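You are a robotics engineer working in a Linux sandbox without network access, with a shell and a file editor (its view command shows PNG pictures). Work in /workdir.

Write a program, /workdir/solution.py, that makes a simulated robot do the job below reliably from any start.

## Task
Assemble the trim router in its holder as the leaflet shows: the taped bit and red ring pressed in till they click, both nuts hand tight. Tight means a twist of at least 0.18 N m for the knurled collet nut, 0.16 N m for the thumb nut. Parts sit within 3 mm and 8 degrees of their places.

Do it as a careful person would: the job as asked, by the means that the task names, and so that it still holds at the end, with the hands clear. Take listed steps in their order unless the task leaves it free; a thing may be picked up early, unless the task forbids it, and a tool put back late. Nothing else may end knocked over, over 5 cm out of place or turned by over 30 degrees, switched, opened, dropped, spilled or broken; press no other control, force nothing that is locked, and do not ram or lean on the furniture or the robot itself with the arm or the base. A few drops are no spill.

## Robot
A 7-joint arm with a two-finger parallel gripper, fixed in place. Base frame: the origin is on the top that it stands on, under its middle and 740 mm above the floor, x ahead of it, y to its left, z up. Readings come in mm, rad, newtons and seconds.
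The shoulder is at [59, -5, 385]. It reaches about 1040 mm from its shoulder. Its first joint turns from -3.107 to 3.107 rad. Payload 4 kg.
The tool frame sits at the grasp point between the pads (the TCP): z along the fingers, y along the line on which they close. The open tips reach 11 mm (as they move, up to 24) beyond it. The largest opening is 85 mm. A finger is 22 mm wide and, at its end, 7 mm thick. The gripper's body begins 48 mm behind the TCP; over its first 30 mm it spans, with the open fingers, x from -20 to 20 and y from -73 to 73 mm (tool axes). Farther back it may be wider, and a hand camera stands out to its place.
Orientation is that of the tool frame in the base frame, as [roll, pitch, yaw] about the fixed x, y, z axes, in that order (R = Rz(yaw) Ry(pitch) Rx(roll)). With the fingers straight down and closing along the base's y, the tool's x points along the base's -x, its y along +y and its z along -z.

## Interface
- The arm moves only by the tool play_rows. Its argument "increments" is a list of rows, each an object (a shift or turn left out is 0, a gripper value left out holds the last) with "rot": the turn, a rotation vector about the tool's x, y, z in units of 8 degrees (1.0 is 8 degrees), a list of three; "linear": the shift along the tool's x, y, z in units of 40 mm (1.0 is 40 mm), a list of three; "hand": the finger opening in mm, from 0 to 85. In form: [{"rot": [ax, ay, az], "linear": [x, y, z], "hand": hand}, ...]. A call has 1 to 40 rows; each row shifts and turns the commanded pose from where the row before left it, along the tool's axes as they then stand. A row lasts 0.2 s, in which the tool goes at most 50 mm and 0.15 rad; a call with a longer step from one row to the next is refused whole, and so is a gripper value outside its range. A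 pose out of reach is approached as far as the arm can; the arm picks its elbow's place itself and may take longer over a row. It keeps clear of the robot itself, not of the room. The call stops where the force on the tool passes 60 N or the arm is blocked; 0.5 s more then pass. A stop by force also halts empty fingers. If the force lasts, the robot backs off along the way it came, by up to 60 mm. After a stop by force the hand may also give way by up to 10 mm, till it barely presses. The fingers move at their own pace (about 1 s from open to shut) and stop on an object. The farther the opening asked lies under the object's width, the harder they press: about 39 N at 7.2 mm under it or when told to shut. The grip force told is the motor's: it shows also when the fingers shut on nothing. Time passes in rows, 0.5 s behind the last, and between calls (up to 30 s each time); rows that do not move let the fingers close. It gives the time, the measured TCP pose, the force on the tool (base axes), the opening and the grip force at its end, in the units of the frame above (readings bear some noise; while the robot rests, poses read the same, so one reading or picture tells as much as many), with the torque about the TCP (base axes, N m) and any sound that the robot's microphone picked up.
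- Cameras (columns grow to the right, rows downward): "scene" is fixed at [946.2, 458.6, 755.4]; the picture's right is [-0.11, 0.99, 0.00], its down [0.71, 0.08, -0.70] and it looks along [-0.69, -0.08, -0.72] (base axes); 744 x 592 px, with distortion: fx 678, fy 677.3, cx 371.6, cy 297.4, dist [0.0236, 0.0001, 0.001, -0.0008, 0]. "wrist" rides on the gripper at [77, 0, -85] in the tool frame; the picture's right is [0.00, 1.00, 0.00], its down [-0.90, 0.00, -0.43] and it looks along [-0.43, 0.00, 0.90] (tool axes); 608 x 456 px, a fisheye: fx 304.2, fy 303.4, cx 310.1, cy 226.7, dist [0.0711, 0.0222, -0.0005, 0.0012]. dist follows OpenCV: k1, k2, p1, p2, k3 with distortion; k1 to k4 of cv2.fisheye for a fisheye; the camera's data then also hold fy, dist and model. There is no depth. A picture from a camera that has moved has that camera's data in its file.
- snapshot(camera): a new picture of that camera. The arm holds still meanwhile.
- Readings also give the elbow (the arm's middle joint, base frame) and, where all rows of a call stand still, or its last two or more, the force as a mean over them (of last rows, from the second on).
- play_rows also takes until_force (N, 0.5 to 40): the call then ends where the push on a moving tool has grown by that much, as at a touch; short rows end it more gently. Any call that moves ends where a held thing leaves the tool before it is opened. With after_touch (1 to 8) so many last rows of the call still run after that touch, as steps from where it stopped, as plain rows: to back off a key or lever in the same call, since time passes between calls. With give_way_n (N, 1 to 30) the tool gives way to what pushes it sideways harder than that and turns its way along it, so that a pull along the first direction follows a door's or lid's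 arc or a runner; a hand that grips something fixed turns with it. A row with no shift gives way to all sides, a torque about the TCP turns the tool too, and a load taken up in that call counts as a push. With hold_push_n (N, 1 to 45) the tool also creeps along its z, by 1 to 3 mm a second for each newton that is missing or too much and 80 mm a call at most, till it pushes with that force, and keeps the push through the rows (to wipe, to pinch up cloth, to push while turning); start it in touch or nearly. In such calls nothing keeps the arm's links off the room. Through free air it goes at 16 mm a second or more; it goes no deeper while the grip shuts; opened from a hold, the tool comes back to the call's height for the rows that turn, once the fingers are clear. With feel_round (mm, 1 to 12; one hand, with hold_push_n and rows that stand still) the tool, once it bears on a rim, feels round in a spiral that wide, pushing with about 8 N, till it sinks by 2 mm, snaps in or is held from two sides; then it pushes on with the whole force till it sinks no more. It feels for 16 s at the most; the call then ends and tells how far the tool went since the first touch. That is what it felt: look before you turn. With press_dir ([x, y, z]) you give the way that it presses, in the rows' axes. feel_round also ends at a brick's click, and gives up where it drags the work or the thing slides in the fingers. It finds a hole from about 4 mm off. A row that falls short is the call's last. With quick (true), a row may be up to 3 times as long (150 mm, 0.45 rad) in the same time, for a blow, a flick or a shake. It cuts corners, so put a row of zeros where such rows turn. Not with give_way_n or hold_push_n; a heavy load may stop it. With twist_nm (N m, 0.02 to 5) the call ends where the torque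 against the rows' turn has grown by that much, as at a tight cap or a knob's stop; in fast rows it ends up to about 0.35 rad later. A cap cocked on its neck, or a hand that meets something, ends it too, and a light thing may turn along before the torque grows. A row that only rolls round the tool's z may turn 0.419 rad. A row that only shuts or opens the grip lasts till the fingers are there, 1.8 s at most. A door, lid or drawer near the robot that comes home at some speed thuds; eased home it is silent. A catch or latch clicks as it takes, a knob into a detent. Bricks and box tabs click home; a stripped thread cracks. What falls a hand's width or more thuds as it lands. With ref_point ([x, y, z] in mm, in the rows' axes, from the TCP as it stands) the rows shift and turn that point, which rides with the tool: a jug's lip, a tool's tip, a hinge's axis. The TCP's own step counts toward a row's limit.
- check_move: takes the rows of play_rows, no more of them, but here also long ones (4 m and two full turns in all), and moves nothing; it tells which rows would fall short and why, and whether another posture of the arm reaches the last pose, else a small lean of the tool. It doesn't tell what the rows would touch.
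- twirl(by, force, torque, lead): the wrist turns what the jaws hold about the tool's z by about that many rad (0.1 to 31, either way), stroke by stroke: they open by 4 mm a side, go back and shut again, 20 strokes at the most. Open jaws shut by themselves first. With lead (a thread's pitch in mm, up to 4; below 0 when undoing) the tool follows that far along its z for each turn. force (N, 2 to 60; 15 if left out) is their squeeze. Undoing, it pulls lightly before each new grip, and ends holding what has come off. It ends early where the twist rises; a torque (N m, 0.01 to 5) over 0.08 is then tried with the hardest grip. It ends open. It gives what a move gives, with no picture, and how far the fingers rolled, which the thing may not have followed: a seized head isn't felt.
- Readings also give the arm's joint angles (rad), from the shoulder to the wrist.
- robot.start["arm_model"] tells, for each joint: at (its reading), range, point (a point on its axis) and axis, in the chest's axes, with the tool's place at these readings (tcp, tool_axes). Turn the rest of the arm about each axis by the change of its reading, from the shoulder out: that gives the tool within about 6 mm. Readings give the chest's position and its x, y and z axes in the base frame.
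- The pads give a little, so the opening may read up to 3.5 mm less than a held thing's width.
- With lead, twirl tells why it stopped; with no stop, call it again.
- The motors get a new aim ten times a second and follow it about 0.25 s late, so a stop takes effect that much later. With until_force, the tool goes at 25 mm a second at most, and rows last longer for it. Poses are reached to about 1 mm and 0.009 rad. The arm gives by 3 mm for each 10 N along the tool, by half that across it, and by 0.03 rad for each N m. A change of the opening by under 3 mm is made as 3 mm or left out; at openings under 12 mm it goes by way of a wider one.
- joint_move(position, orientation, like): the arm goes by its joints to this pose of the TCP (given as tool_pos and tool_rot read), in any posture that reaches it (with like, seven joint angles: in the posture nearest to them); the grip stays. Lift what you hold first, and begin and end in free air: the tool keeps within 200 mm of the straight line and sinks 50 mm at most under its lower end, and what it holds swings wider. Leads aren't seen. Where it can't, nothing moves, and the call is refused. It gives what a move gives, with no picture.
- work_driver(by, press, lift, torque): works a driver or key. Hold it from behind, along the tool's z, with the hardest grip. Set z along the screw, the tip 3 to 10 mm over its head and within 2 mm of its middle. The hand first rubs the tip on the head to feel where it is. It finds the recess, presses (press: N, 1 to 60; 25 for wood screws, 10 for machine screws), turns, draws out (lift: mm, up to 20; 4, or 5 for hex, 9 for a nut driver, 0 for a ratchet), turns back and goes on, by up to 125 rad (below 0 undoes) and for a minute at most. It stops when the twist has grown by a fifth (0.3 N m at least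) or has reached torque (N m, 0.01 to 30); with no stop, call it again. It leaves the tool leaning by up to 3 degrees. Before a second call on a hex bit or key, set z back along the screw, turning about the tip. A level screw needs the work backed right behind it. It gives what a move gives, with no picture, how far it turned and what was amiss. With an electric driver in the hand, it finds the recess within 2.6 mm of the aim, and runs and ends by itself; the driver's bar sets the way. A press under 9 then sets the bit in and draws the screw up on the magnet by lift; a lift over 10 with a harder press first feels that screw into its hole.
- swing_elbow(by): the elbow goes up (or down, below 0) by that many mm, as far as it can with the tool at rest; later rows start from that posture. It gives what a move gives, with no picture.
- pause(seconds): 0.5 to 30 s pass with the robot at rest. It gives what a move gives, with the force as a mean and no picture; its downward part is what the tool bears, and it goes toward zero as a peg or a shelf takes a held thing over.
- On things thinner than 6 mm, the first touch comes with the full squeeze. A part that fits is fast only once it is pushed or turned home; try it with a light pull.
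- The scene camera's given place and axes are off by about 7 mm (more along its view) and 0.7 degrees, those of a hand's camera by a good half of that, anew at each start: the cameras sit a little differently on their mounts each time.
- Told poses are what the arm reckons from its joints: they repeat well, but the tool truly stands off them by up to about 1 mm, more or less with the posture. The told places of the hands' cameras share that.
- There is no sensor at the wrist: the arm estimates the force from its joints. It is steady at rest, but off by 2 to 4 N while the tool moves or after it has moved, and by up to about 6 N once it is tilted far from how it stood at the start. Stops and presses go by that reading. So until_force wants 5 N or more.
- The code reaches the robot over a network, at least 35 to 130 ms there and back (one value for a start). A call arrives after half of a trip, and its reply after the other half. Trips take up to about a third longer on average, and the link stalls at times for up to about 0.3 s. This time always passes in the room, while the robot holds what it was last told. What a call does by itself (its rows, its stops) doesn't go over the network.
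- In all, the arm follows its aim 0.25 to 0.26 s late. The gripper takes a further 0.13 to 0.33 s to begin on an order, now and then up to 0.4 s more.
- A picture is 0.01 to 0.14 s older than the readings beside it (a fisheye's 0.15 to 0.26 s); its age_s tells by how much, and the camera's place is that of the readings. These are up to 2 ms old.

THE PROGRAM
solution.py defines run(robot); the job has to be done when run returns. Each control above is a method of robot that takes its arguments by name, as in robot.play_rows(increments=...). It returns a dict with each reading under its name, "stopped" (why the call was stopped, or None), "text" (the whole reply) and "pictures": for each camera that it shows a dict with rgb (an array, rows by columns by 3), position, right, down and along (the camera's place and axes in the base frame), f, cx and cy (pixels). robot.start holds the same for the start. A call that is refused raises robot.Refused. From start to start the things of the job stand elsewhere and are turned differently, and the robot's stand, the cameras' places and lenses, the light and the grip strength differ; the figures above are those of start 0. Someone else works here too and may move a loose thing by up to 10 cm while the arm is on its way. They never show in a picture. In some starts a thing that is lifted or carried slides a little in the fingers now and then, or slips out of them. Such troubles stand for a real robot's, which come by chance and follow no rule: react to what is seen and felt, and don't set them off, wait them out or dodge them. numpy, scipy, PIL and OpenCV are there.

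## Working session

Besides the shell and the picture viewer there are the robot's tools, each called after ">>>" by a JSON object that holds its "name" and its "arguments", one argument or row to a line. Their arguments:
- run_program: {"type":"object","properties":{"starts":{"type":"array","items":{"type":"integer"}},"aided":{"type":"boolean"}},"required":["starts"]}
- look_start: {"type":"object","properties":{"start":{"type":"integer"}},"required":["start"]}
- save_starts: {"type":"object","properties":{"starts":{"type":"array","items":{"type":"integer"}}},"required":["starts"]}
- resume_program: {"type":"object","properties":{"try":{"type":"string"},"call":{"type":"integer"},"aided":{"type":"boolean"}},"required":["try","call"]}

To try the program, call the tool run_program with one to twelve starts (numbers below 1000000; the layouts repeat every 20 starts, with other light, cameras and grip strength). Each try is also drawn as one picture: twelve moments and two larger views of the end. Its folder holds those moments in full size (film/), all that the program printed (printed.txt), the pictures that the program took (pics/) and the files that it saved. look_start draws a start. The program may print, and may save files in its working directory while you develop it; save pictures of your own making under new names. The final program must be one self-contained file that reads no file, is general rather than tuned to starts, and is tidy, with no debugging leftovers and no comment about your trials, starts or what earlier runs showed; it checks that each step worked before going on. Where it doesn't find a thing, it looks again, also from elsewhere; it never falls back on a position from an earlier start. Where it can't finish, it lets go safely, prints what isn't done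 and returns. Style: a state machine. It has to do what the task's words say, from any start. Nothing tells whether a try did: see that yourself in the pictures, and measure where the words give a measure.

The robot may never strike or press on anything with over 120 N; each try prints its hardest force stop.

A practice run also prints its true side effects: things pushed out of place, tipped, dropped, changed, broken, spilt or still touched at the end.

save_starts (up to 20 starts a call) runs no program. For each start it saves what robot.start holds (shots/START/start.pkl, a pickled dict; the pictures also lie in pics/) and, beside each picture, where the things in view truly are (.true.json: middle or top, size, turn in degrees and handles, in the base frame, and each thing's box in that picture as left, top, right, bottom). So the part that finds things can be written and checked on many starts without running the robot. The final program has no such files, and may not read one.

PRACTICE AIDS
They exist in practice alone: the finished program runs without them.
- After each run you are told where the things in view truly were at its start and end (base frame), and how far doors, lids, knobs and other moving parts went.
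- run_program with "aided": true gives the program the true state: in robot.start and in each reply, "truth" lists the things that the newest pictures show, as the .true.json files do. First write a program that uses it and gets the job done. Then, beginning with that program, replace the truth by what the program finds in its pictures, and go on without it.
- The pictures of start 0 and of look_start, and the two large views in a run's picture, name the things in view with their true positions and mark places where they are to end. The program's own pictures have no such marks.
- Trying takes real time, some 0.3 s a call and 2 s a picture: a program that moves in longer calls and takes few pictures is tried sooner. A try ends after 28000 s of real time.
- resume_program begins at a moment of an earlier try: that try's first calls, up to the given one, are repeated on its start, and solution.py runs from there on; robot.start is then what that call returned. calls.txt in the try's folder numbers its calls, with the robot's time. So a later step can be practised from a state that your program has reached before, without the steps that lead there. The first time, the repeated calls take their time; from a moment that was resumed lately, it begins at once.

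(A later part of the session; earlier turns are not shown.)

View /workdir/pics/scenes0.png

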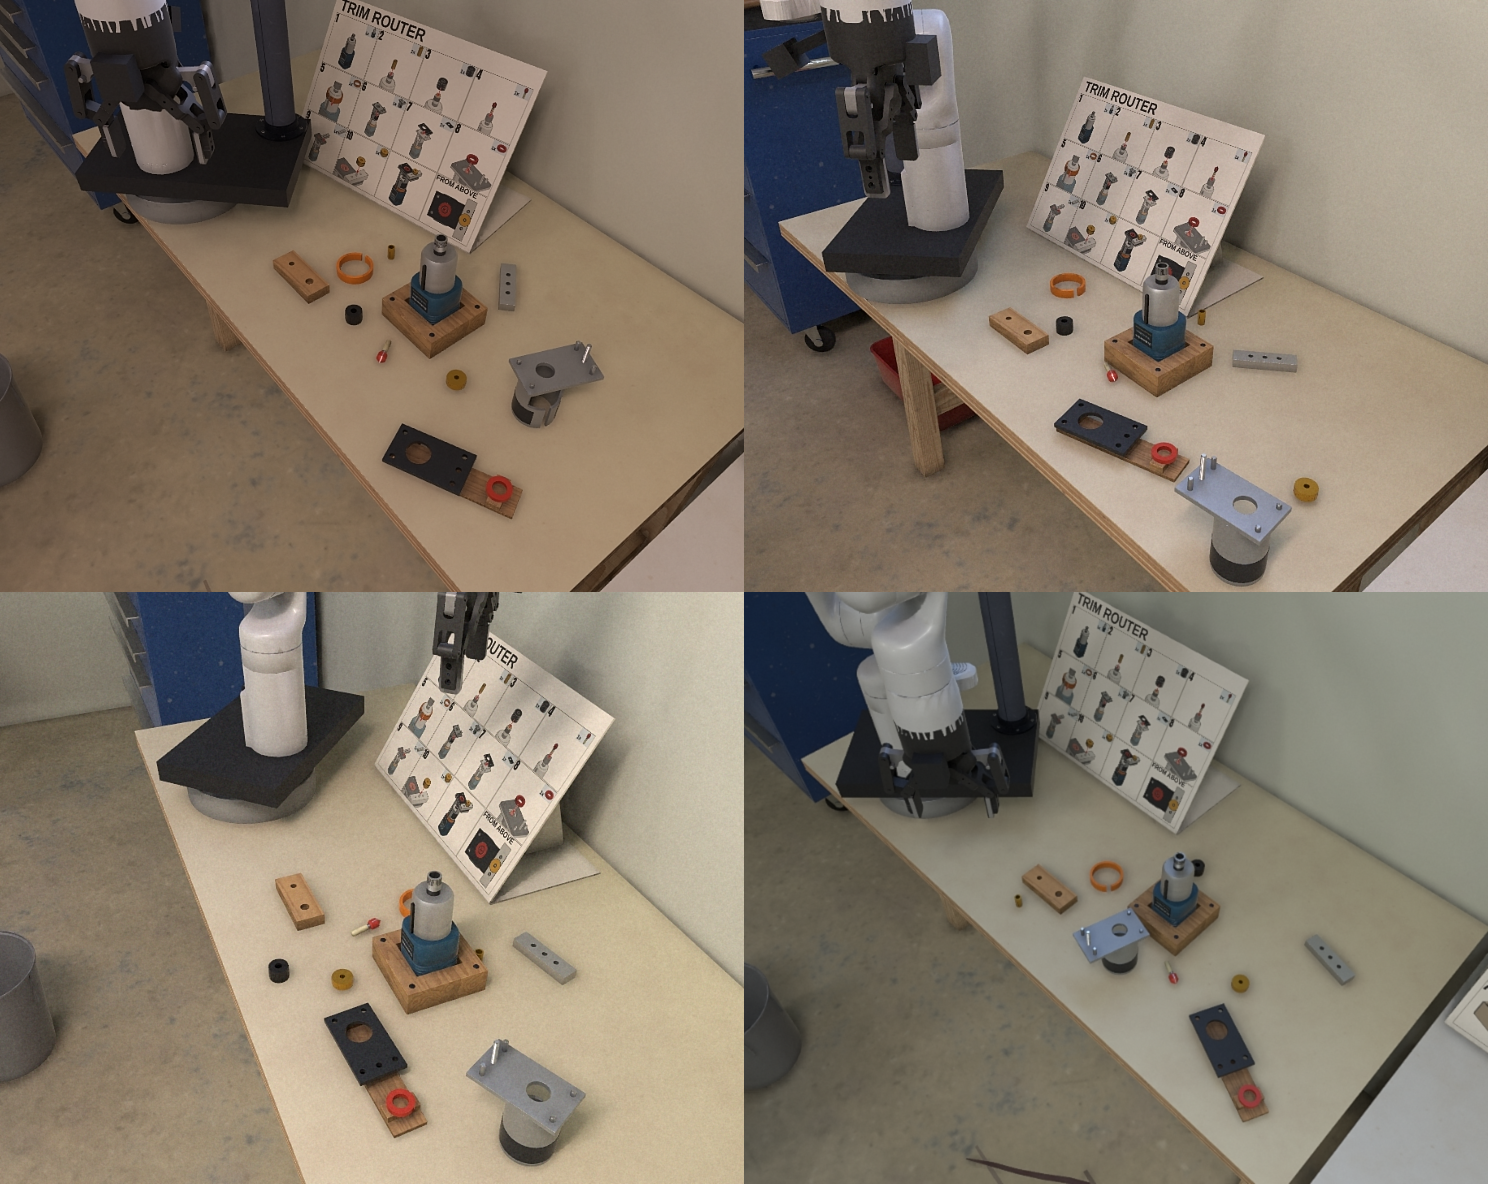

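View /workdir/pics/leaf0.png

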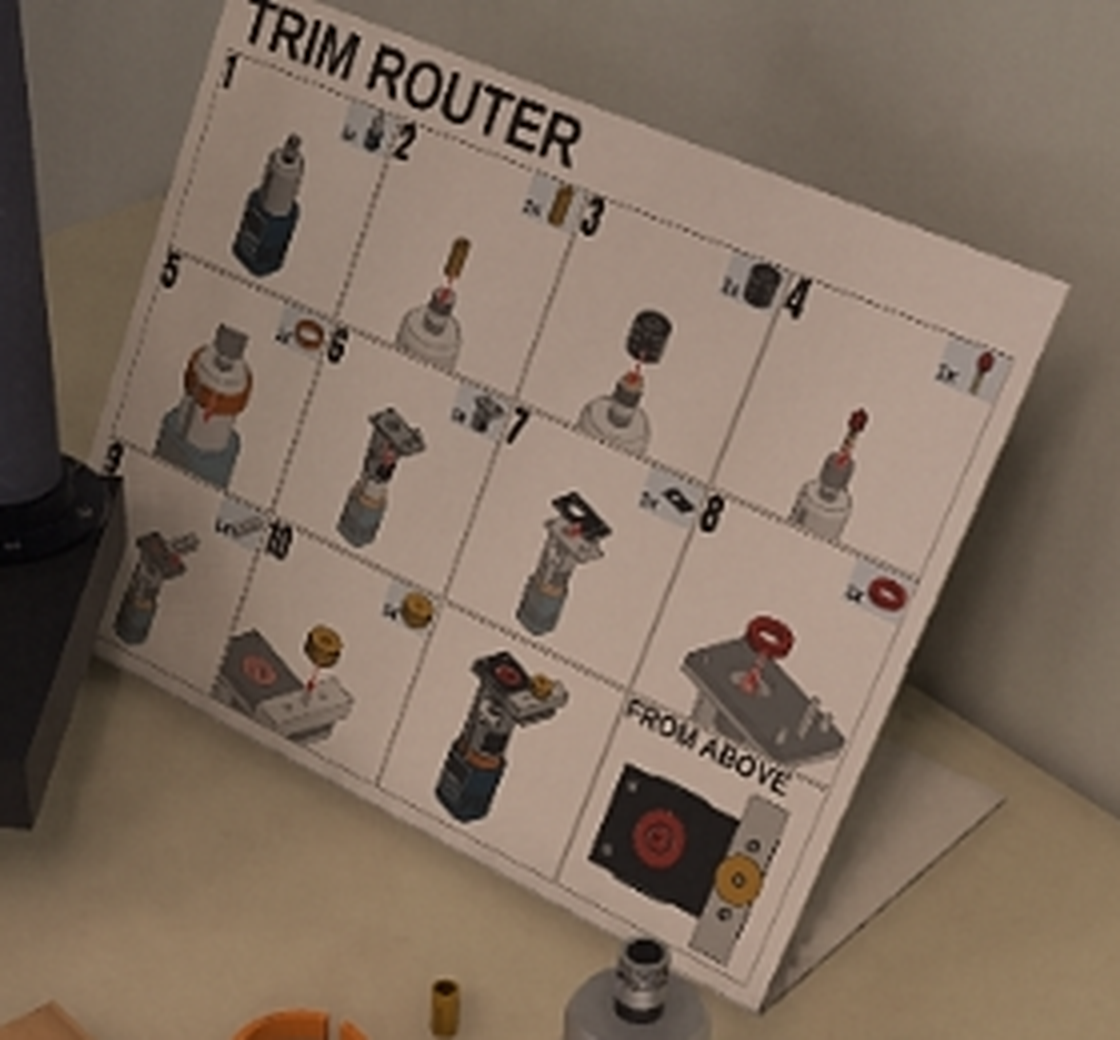

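View /workdir/pics/scenes1.png

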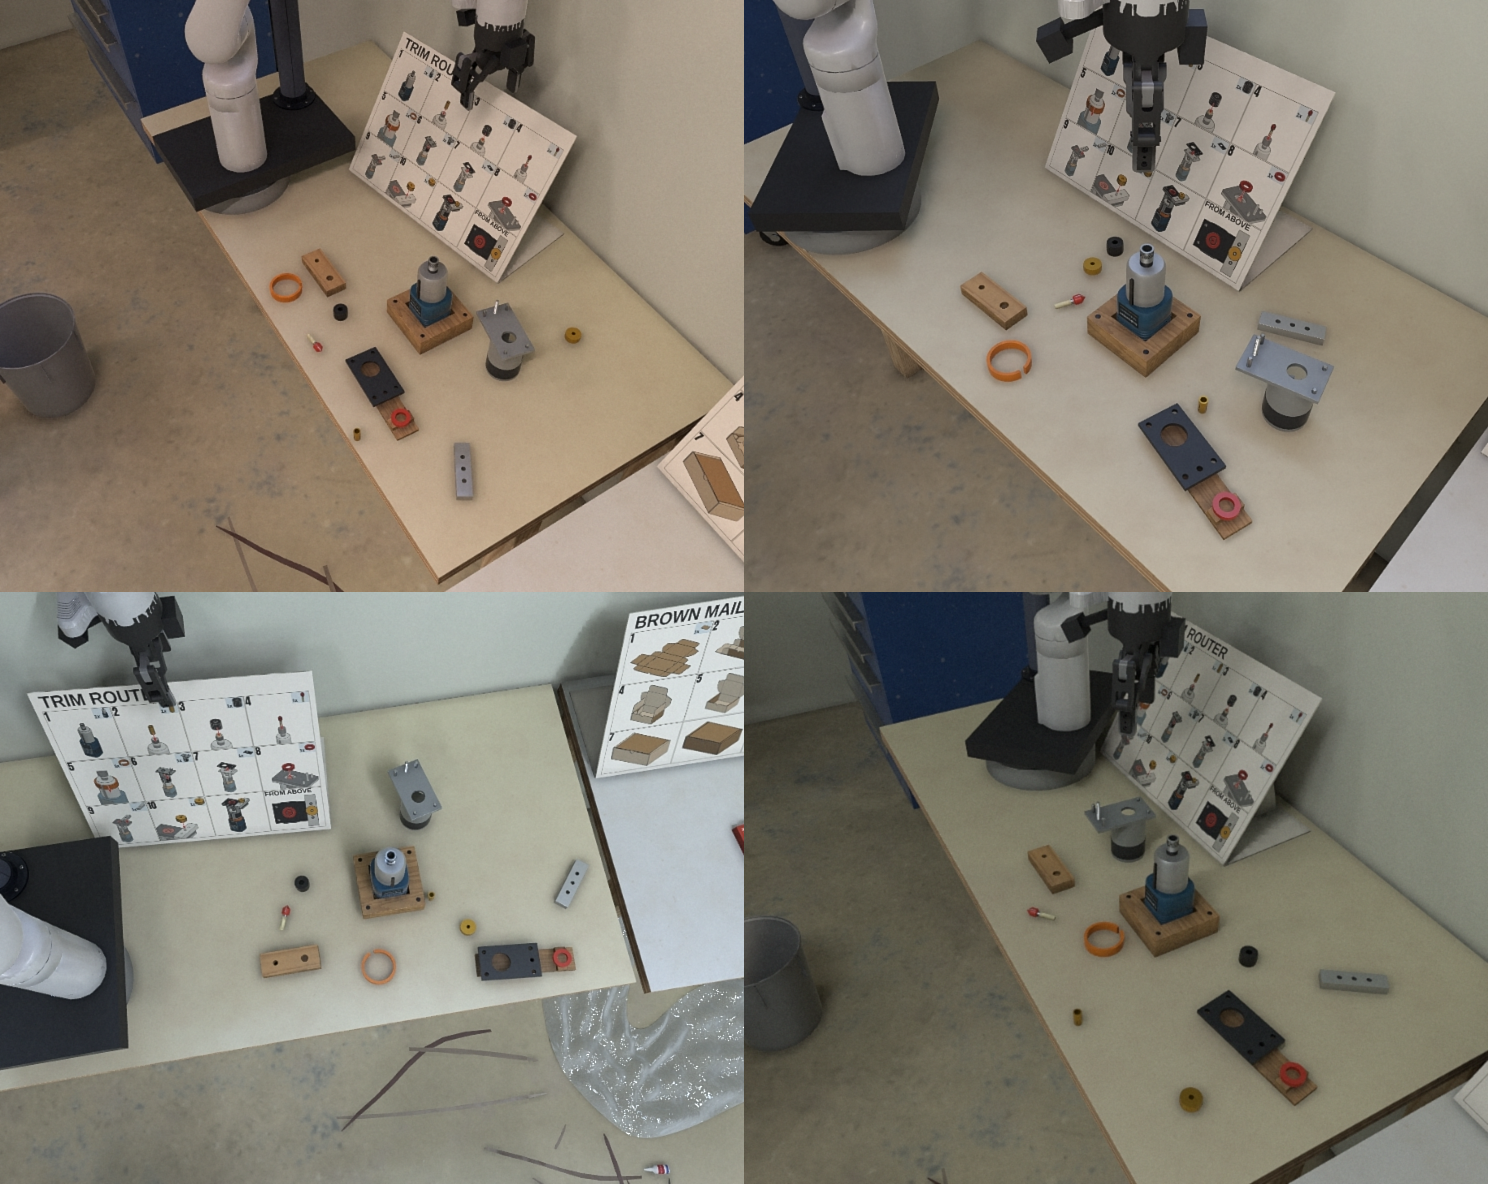

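View /workdir/pics/scenes2.png

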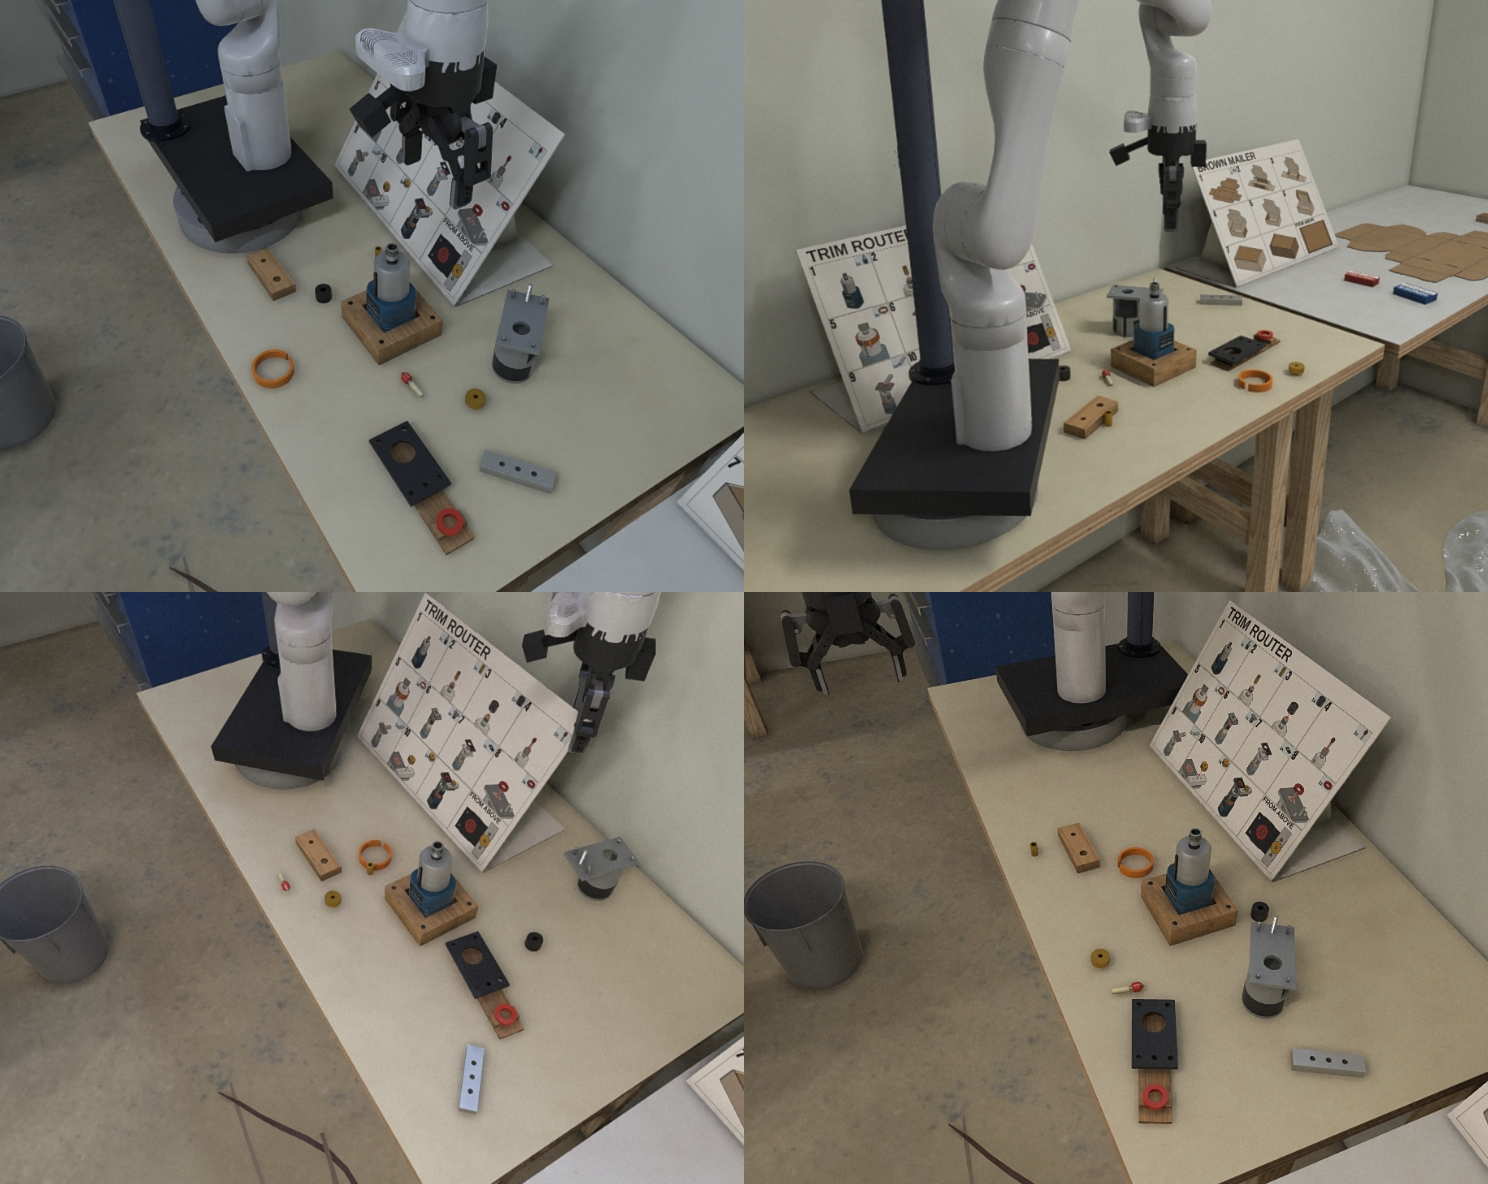

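View /workdir/pics/scenes3.png

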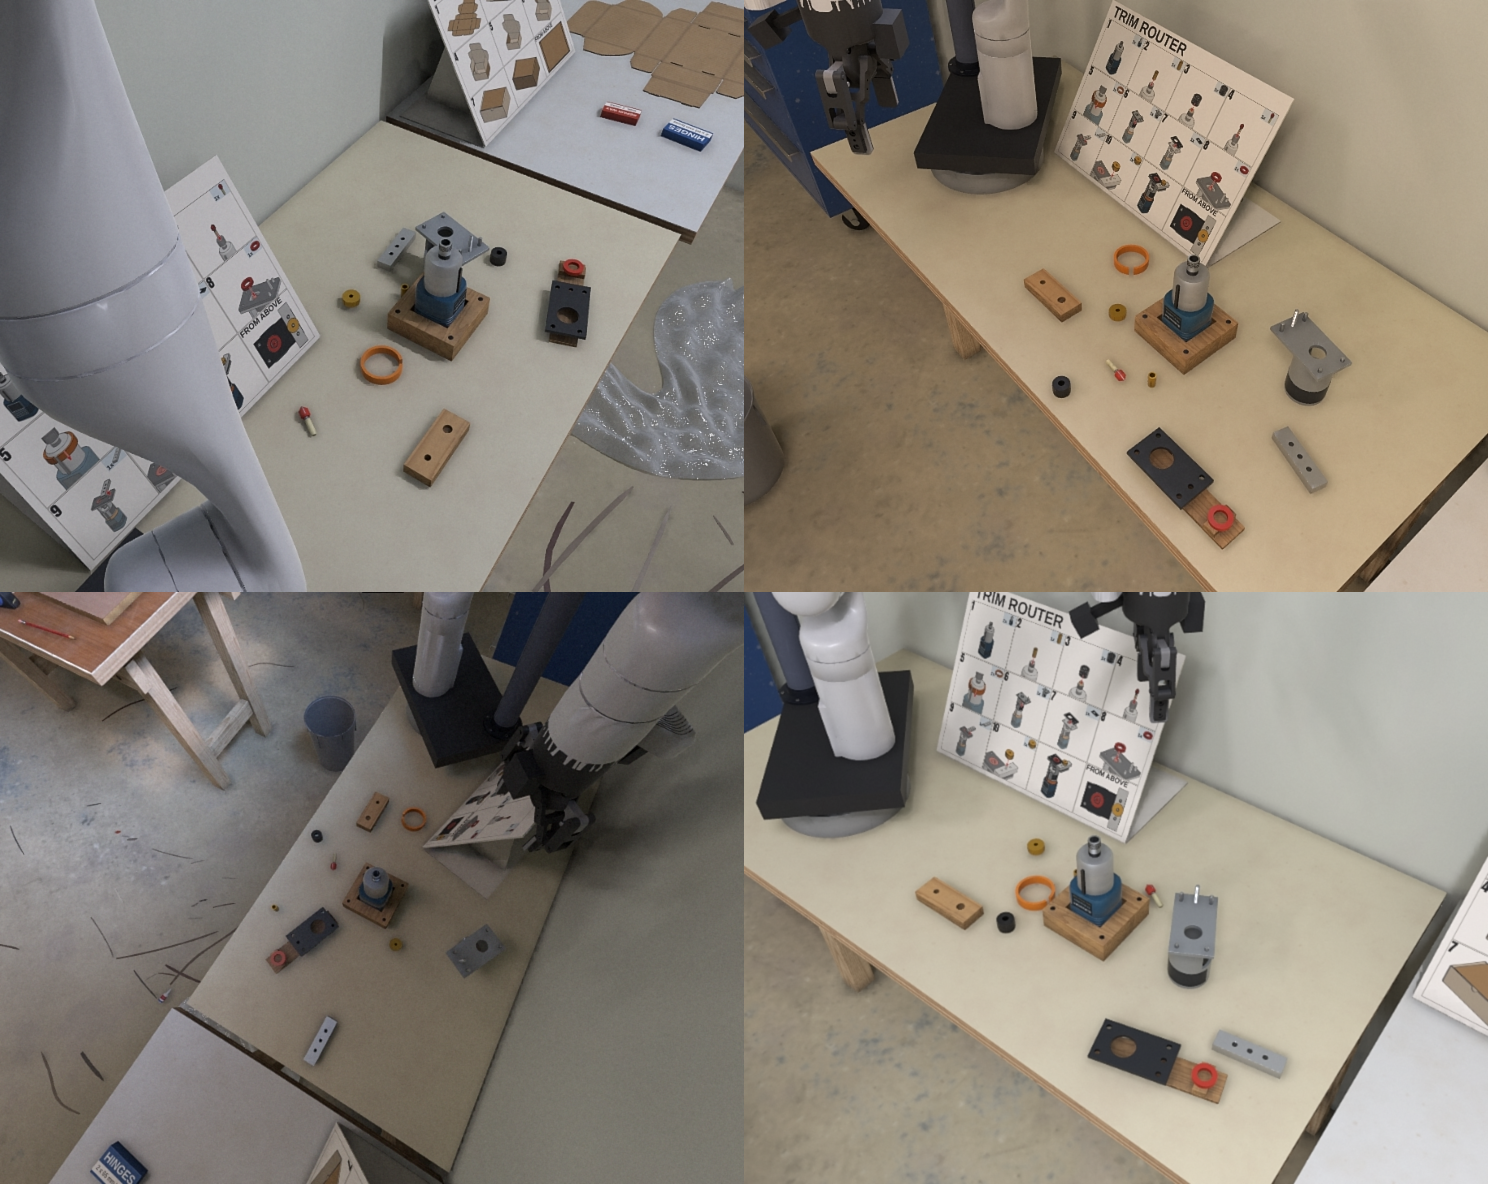

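View /workdir/pics/scenes4.png

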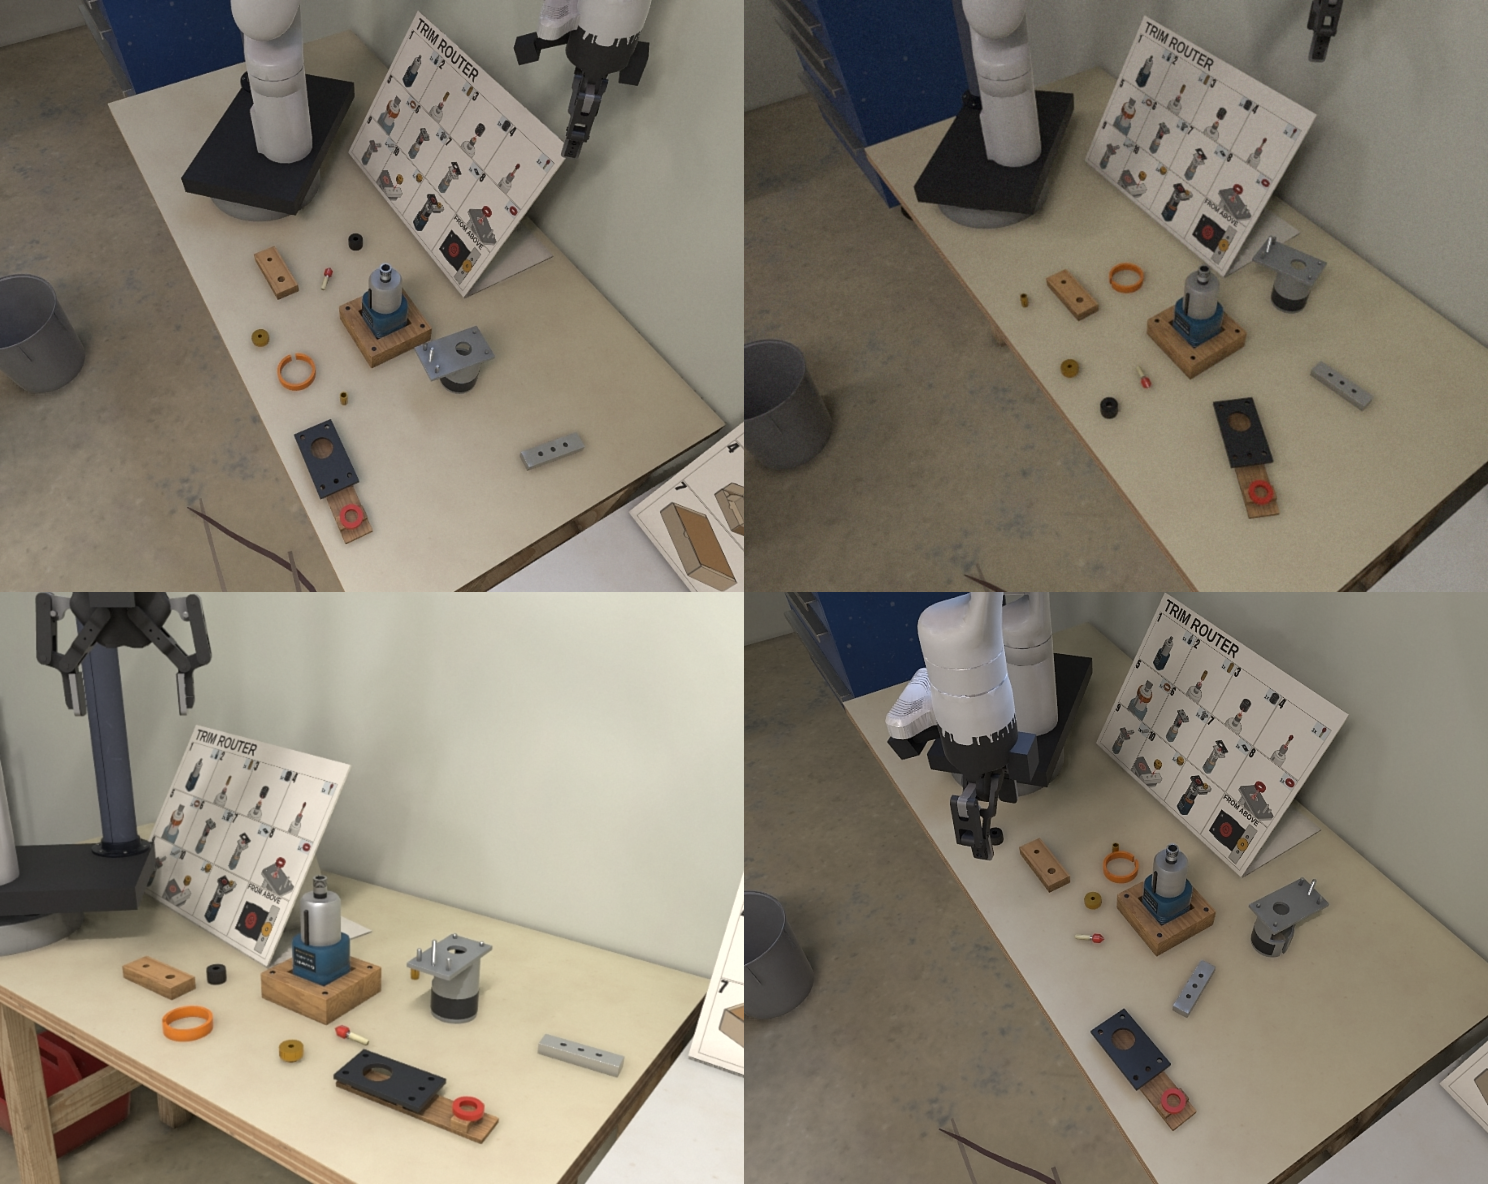

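```bash
cd /workdir; cat > tab.py <<'E'
import json,pickle,numpy as np
allT={}
for s in range(20):
    T={}
    for c in ['scene','wrist']:
        for t in json.load(open(f'/workdir/shots/{s}/pics/000_{c}.true.json'))['things']:
            T[t['name']]=t
    allT[s]=T
names=sorted({n for T in allT.values() for n in T})
print(names)
for n in names:
    for s in range(20):
        if n in allT[s]:
            t=dict(allT[s][n]); print(n,s,t); break
for s in range(20):
    T=allT[s]
    ref=T.get('trimmer motor')
    if ref is None: print(s,'no motor'); continue
    a=np.radians(ref['yaw']); R=np.array([[np.cos(a),np.sin(a)],[-np.sin(a),np.cos(a)]])
    c=np.array(ref['centre'][:2])
    out=f"{s:2d} motor {c} yaw {ref['yaw']} robot {np.round(R@(-c))} "
    for n in names:
        if n in T and n!='trimmer motor':
            p=R@(np.array(T[n]['centre'][:2])-c)
            out+=f" {n.split()[-1]}({p[0]:.0f},{p[1]:.0f},{(T[n]['yaw']-ref['yaw']+180)%360-180:.0f})"
    print(out)
E
python3 tab.py
```

```text
['brass collet', 'depth collar', 'edge fence', 'insert ring', 'knurled collet nut', 'leaflet', 'ribbed rest', 'shank block', 'sole plate', 'taped groove bit', 'thumb nut', 'trimmer base', 'trimmer motor']
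brass collet 0 {'name': 'brass collet', 'centre': [145.0, 387.0, 12.0], 'size': [11.0, 12.0, 23.0], 'yaw': -104.0, 'tilt': 0, 'foot_top_z': [0.0, 23.0], 'box': [463, -35, 485, -16]}
depth collar 0 {'name': 'depth collar', 'centre': [185.0, 333.0, 7.0], 'size': [58.0, 59.0, 14.0], 'yaw': -114.0, 'tilt': 0, 'foot_top_z': [0.0, 14.0], 'box': [408, -29, 463, 25]}
edge fence 0 {'name': 'edge fence', 'centre': [196.0, 574.0, 7.0], 'size': [24.0, 90.0, 14.0], 'yaw': 88.0, 'tilt': 0, 'foot_top_z': [0.0, 14.0], 'box': [550, -3, 600, 61]}
insert ring 0 {'name': 'insert ring', 'centre': [550.0, 557.0, 19.0], 'size': [31.0, 31.0, 6.0], 'yaw': 70.0, 'tilt': 0, 'foot_top_z': [16.0, 22.0], 'box': [520, 235, 536, 252]}
knurled collet nut 0 {'name': 'knurled collet nut', 'centre': [287.0, 345.0, 9.0], 'size': [26.0, 26.0, 18.0], 'yaw': 101.0, 'tilt': 0, 'foot_top_z': [0.0, 19.0], 'box': [428, 62, 454, 85]}
leaflet 2 {'name': 'leaflet', 'centre': [385.0, 70.0, 133.0], 'size': [420.0, 193.0, 265.0], 'yaw': -45.0, 'tilt': 0, 'foot_top_z': [0.0, 265.0], 'box': [358, -30, 697, 341]}
ribbed rest 1 {'name': 'ribbed rest', 'centre': [385.0, -413.0, 8.0], 'size': [170.0, 40.0, 16.0], 'yaw': -28.0, 'tilt': 0, 'foot_top_z': [0.0, 16.0], 'box': [298, 224, 363, 303]}
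shank block 0 {'name': 'shank block', 'centre': [216.0, 251.0, 9.0], 'size': [100.0, 40.0, 18.0], 'yaw': 45.0, 'tilt': 0, 'foot_top_z': [0.0, 18.0], 'box': [336, -25, 415, 56]}
sole plate 0 {'name': 'sole plate', 'centre': [519.0, 473.0, 19.0], 'size': [102.0, 58.0, 6.0], 'yaw': 70.0, 'tilt': 0, 'foot_top_z': [16.0, 22.0], 'box': [461, 203, 523, 253]}
taped groove bit 0 {'name': 'taped groove bit', 'centre': [348.0, 398.0, 6.0], 'size': [14.0, 14.0, 46.0], 'yaw': 99.0, 'tilt': 84, 'foot_top_z': [-5.0, 17.0], 'box': [459, 103, 478, 136]}
thumb nut 0 {'name': 'thumb nut', 'centre': [389.0, 501.0, 8.0], 'size': [27.0, 27.0, 16.0], 'yaw': -175.0, 'tilt': 0, 'foot_top_z': [0.0, 16.0], 'box': [513, 142, 532, 162]}
trimmer base 0 {'name': 'trimmer base', 'centre': [412.0, 620.0, 59.0], 'size': [102.0, 58.0, 118.0], 'yaw': 113.0, 'tilt': 0, 'foot_top_z': [0.0, 118.0], 'box': [546, 145, 640, 212]}
trimmer motor 0 {'name': 'trimmer motor', 'centre': [272.0, 463.0, 84.0], 'size': [62.0, 62.0, 156.0], 'yaw': 45.0, 'tilt': 0, 'foot_top_z': [6.0, 162.0], 'box': [492, 31, 609, 116]}
 0 motor [272. 463.] yaw 45.0 robot [-520. -135.]  collet(-144,36,-149) collar(-153,-30,-159) fence(25,132,43) ring(263,-130,25) nut(-73,-94,56) block(-190,-110,0) plate(182,-168,25) bit(8,-100,54) nut(110,-56,140) base(210,12,68)
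1 no motor
 2 motor [ 428. -308.] yaw -45.0 robot [-520.  -85.]  collet(11,69,1) collar(-120,46,80) fence(39,151,104) ring(177,-120,3) nut(-69,-179,142) leaflet(-298,237,0) block(-190,-110,0) plate(88,-124,3) bit(-105,-42,-13) nut(-22,-110,-119) base(245,-18,-154)
 3 motor [343. 463.] yaw 45.0 robot [-570.  -85.]  collet(-206,-166,-45) collar(-141,-19,53) fence(236,113,-104) ring(285,-161,-25) nut(-37,107,-87) block(-190,-110,0) plate(204,-123,-25) bit(71,-84,152) nut(163,-25,-87) base(-11,-136,-107)
 4 motor [520. 135.] yaw 0.0 robot [-520. -135.]  collet(139,-228,-77) collar(-194,-186,152) fence(275,-119,-122) ring(152,-155,-3) nut(-91,-129,150) leaflet(-229,208,11) block(-190,-110,0) plate(63,-150,-3) bit(-57,-200,-109) nut(163,191,160) base(133,56,168)
 5 motor [ 463. -272.] yaw -45.0 robot [-520. -135.]  collet(140,-42,-96) collar(-92,-164,89) fence(146,145,115) ring(247,-133,-15) nut(-143,91,167) leaflet(-161,248,0) rest(190,-117,-15) block(-190,-110,0) plate(161,-109,-15) bit(-111,-35,-117) nut(-136,36,148) base(203,25,-165)
6 no motor
 7 motor [ 357. -378.] yaw -45.0 robot [-520.   15.]  collet(107,-204,52) collar(-7,-106,-175) fence(228,161,145) ring(312,-13,9) nut(123,59,-46) leaflet(-281,235,2) block(-190,-110,0) plate(223,-28,9) bit(-101,-166,-25) nut(279,-136,139) base(-179,13,-93)
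 8 motor [  85. -370.] yaw -90.0 robot [-370.  -85.]  collet(-137,61,-49) collar(-15,-189,-170) fence(291,4,-51) ring(305,-111,-1) nut(-106,-59,160) leaflet(-186,209,-3) rest(245,-109,-1) block(-190,-110,0) plate(215,-109,-1) bit(110,-35,6) nut(178,23,-147) base(146,118,132)
 9 motor [272. 392.] yaw 45.0 robot [-470.  -85.]  collet(-195,-92,68) collar(81,-168,-85) fence(327,112,-138) ring(227,-78,3) nut(-145,80,-178) leaflet(-279,244,0) rest(168,-81,3) block(-207,-66,16) plate(137,-83,3) bit(-95,18,-117) nut(167,-192,-46) base(85,133,-56)
10 motor [ 357. -308.] yaw -45.0 robot [-470.  -35.]  collet(-115,-48,-138) collar(-140,-23,-148) fence(270,-110,-133) ring(222,-17,-9) nut(143,103,-4) leaflet(-227,209,1) rest(163,-7,-9) plate(133,-3,-9) bit(-169,-187,-116) nut(-92,-133,-151) base(102,253,-102)
11 no motor
12 no motor
13 no motor
14 motor [343. 463.] yaw 45.0 robot [-570.  -85.]  collet(132,-186,-126) collar(-220,-12,13) fence(315,45,90) ring(221,-115,-22) nut(-66,-198,-164) leaflet(-343,183,-14) block(-190,-110,0) plate(138,-83,-22) bit(-29,-128,-86) nut(76,90,146) base(23,232,-28)
15 motor [ 392. -343.] yaw -45.0 robot [-520.  -35.]  collet(-70,43,167) collar(-103,-18,85) fence(291,-63,100) ring(265,-128,15) nut(-97,-88,-21) leaflet(-272,244,1) block(-190,-110,0) plate(178,-151,15) bit(43,86,42) nut(-165,56,-26) base(151,16,119)
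16 motor [ 322. -272.] yaw -45.0 robot [-420.  -35.]  collet(86,-120,-9) collar(6,-162,-104) fence(303,105,-9) ring(250,-192,-4) nut(-185,43,-28) leaflet(-199,242,0) plate(160,-185,-4) bit(-138,-39,-43) nut(-77,-187,-149) base(132,41,-97)
17 motor [ 428. -308.] yaw -45.0 robot [-520.  -85.]  collet(-223,-183,59) collar(-170,-12,-11) fence(194,118,-81) ring(252,-102,-27) nut(29,-186,-147) leaflet(-289,217,2) plate(171,-61,-27) bit(12,-112,-126) nut(-62,-195,143) base(10,177,-160)
18 motor [272. 463.] yaw 45.0 robot [-520. -135.]  collet(68,113,122) collar(-71,-161,-39) fence(326,66,-83) ring(285,-110,5) nut(-136,-58,64) block(-190,-110,0) plate(196,-118,5) bit(98,-62,6) nut(70,-132,-98) base(158,54,-89)
19 motor [ 357. -308.] yaw -45.0 robot [-470.  -35.]  collet(-152,6,-94) collar(-118,-5,179) fence(132,-42,-154) ring(252,-171,4) nut(-291,-148,-102) rest(192,-175,4) block(-190,-110,0) plate(162,-176,4) bit(-27,-123,-65) nut(-81,-83,-48) base(127,124,87)
```

>>> {"name": "look_start", "arguments": {
  "start": 18
}}

```text
time: 0.0
tool_pos: [418.2, 285.2, 394.2]
tool_rot: [3.141, 0.0, 3.141]
ft_force: [0.0, 0.0, 0.0]
moment: [0.0, 0.0, 0.0]
gripper_width: 85.2
finger_force: 0.0
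joint angles: [0.485, 0.387, -0.276, 1.429, 0.105, 1.339, 2.377]
elbow: [202.0, 68.1, 775.0]
chest position: [0.1, -0.2, 384.8]
chest axes: [[1.0, 0.0, 0.0], [0.0, 1.0, 0.0], [0.0, 0.0, 1.0]]
pictures: runs/002_start18/pics/000_scene.png, runs/002_start18/pics/000_wrist.png
```

View /workdir/runs/002_start18/pics/000_scene.png

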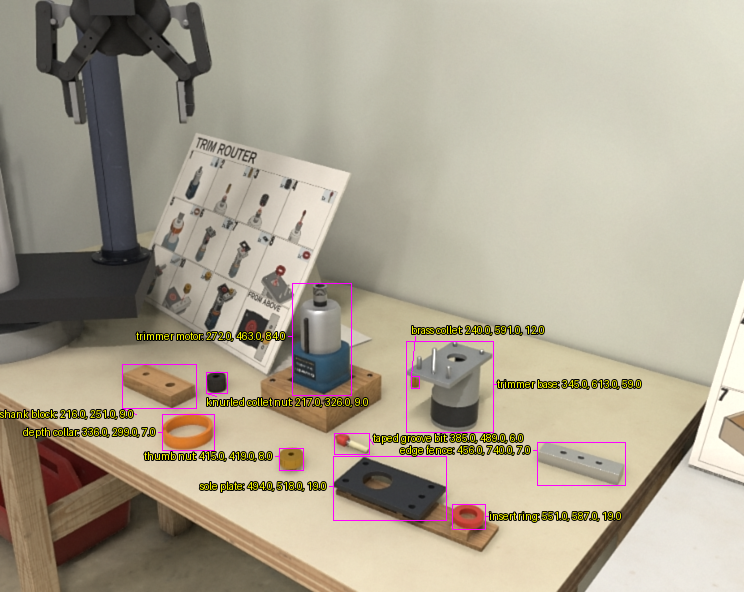

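View /workdir/runs/002_start18/pics/000_wrist.png

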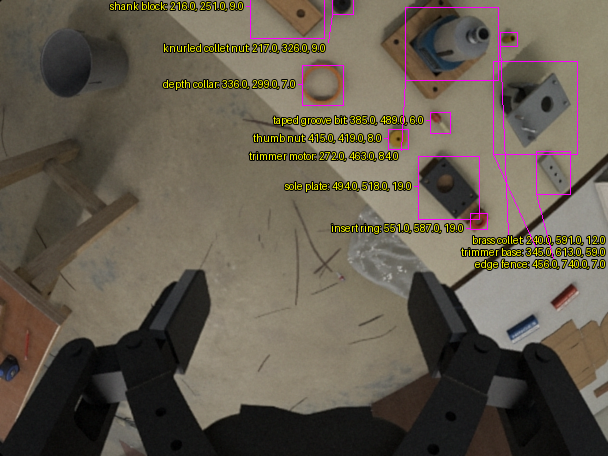

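```bash
cd /workdir; cat > kin.py <<'E'
import numpy as np, pickle
from scipy.spatial.transform import Rotation as Ro
d=pickle.load(open('shots/0/start.pkl','rb'))
for s in (0,1,4):
    d=pickle.load(open(f'shots/{s}/start.pkl','rb'))
    print(d['arm_model'])
E
python3 kin.py; python3 -c "
from PIL import Image
im=Image.new('RGB',(608*3,456*2))
for i,s in enumerate([2,5,10,15,18,19]):
    im.paste(Image.open(f'shots/{s}/pics/000_wrist.png'),((i%3)*608,(i//3)*456))
im.save(f'pics/wrists.png')
"
```

```text
{'at': [-0.17401, 0.28693, -0.80093, 1.78844, 0.22585, 1.16152, 2.44329], 'range': [[-3.05433, 3.05433], [-2.19911, 2.19911], [-3.05433, 3.05433], [0.03491, 2.53073], [-3.05433, 3.05433], [-2.04204, 2.04204], [-3.05433, 3.05433]], 'point': [[60.0, 0.0, -128.3], [59.1, -5.3, 0.0], [116.6, -21.9, 201.8], [171.7, -27.1, 404.9], [314.7, 100.7, 322.9], [389.1, 163.1, 280.6], [389.0, 162.8, 113.2]], 'axis': [[0.0, 0.0, 1.0], [0.1732, 0.9849, 0.0], [-0.2787, 0.049, -0.9591], [-0.5577, 0.8048, 0.2032], [-0.7032, -0.5881, 0.3994], [-0.6423, 0.7665, -0.0022], [-0.0002, 0.0027, 1.0]], 'slides': [False, False, False, False, False, False, False], 'tcp': [389.0, 162.4, -28.9], 'tool_axes': [[-1.0, 0.0008, -0.0002], [0.0008, 1.0, -0.0027], [0.0002, -0.0027, -1.0]]}
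{'at': [-1.27392, 0.38048, 0.10455, 1.47428, -0.04014, 1.2877, -1.75999], 'range': [[-3.05433, 3.05433], [-2.19911, 2.19911], [-3.05433, 3.05433], [0.03491, 2.53073], [-3.05433, 3.05433], [-2.04204, 2.04204], [-3.05433, 3.05433]], 'point': [[60.0, 0.0, -128.3], [54.9, -1.6, 0.0], [71.6, -78.2, 195.4], [100.7, -151.6, 390.4], [144.5, -347.0, 332.2], [163.7, -446.9, 302.7], [163.9, -447.1, 135.3]], 'axis': [[0.0, 0.0, 1.0], [0.9563, 0.2925, 0.0], [-0.1087, 0.3552, -0.9285], [0.9794, 0.1982, -0.0388], [-0.1799, 0.9435, 0.2782], [0.9823, 0.1874, -0.0002], [0.0, 0.0011, 1.0]], 'slides': [False, False, False, False, False, False, False], 'tcp': [163.9, -447.2, -6.8], 'tool_axes': [[-1.0, 0.0007, 0.0], [0.0007, 1.0, -0.0011], [0.0, -0.0011, -1.0]]}
{'at': [0.74264, 0.44663, -0.14382, 1.61181, 0.07034, 1.08891, 2.23681], 'range': [[-3.05433, 3.05433], [-2.19911, 2.19911], [-3.05433, 3.05433], [0.03491, 2.53073], [-3.05433, 3.05433], [-2.04204, 2.04204], [-3.05433, 3.05433]], 'point': [[60.0, 0.0, -128.3], [63.6, -4.0, 0.0], [134.9, 52.8, 189.8], [196.9, 118.3, 379.9], [306.1, 267.6, 283.6], [363.9, 341.5, 234.5], [363.8, 341.5, 67.0]], 'axis': [[0.0, 0.0, 1.0], [-0.6762, 0.7367, 0.0], [-0.3182, -0.292, -0.9019], [-0.7645, 0.6417, 0.0619], [-0.5471, -0.6967, 0.464], [-0.7865, 0.6176, -0.0003], [0.0001, 0.0006, 1.0]], 'slides': [False, False, False, False, False, False, False], 'tcp': [363.8, 341.4, -75.0], 'tool_axes': [[-1.0, -0.0004, 0.0001], [-0.0004, 1.0, -0.0006], [-0.0001, -0.0006, -1.0]]}
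```

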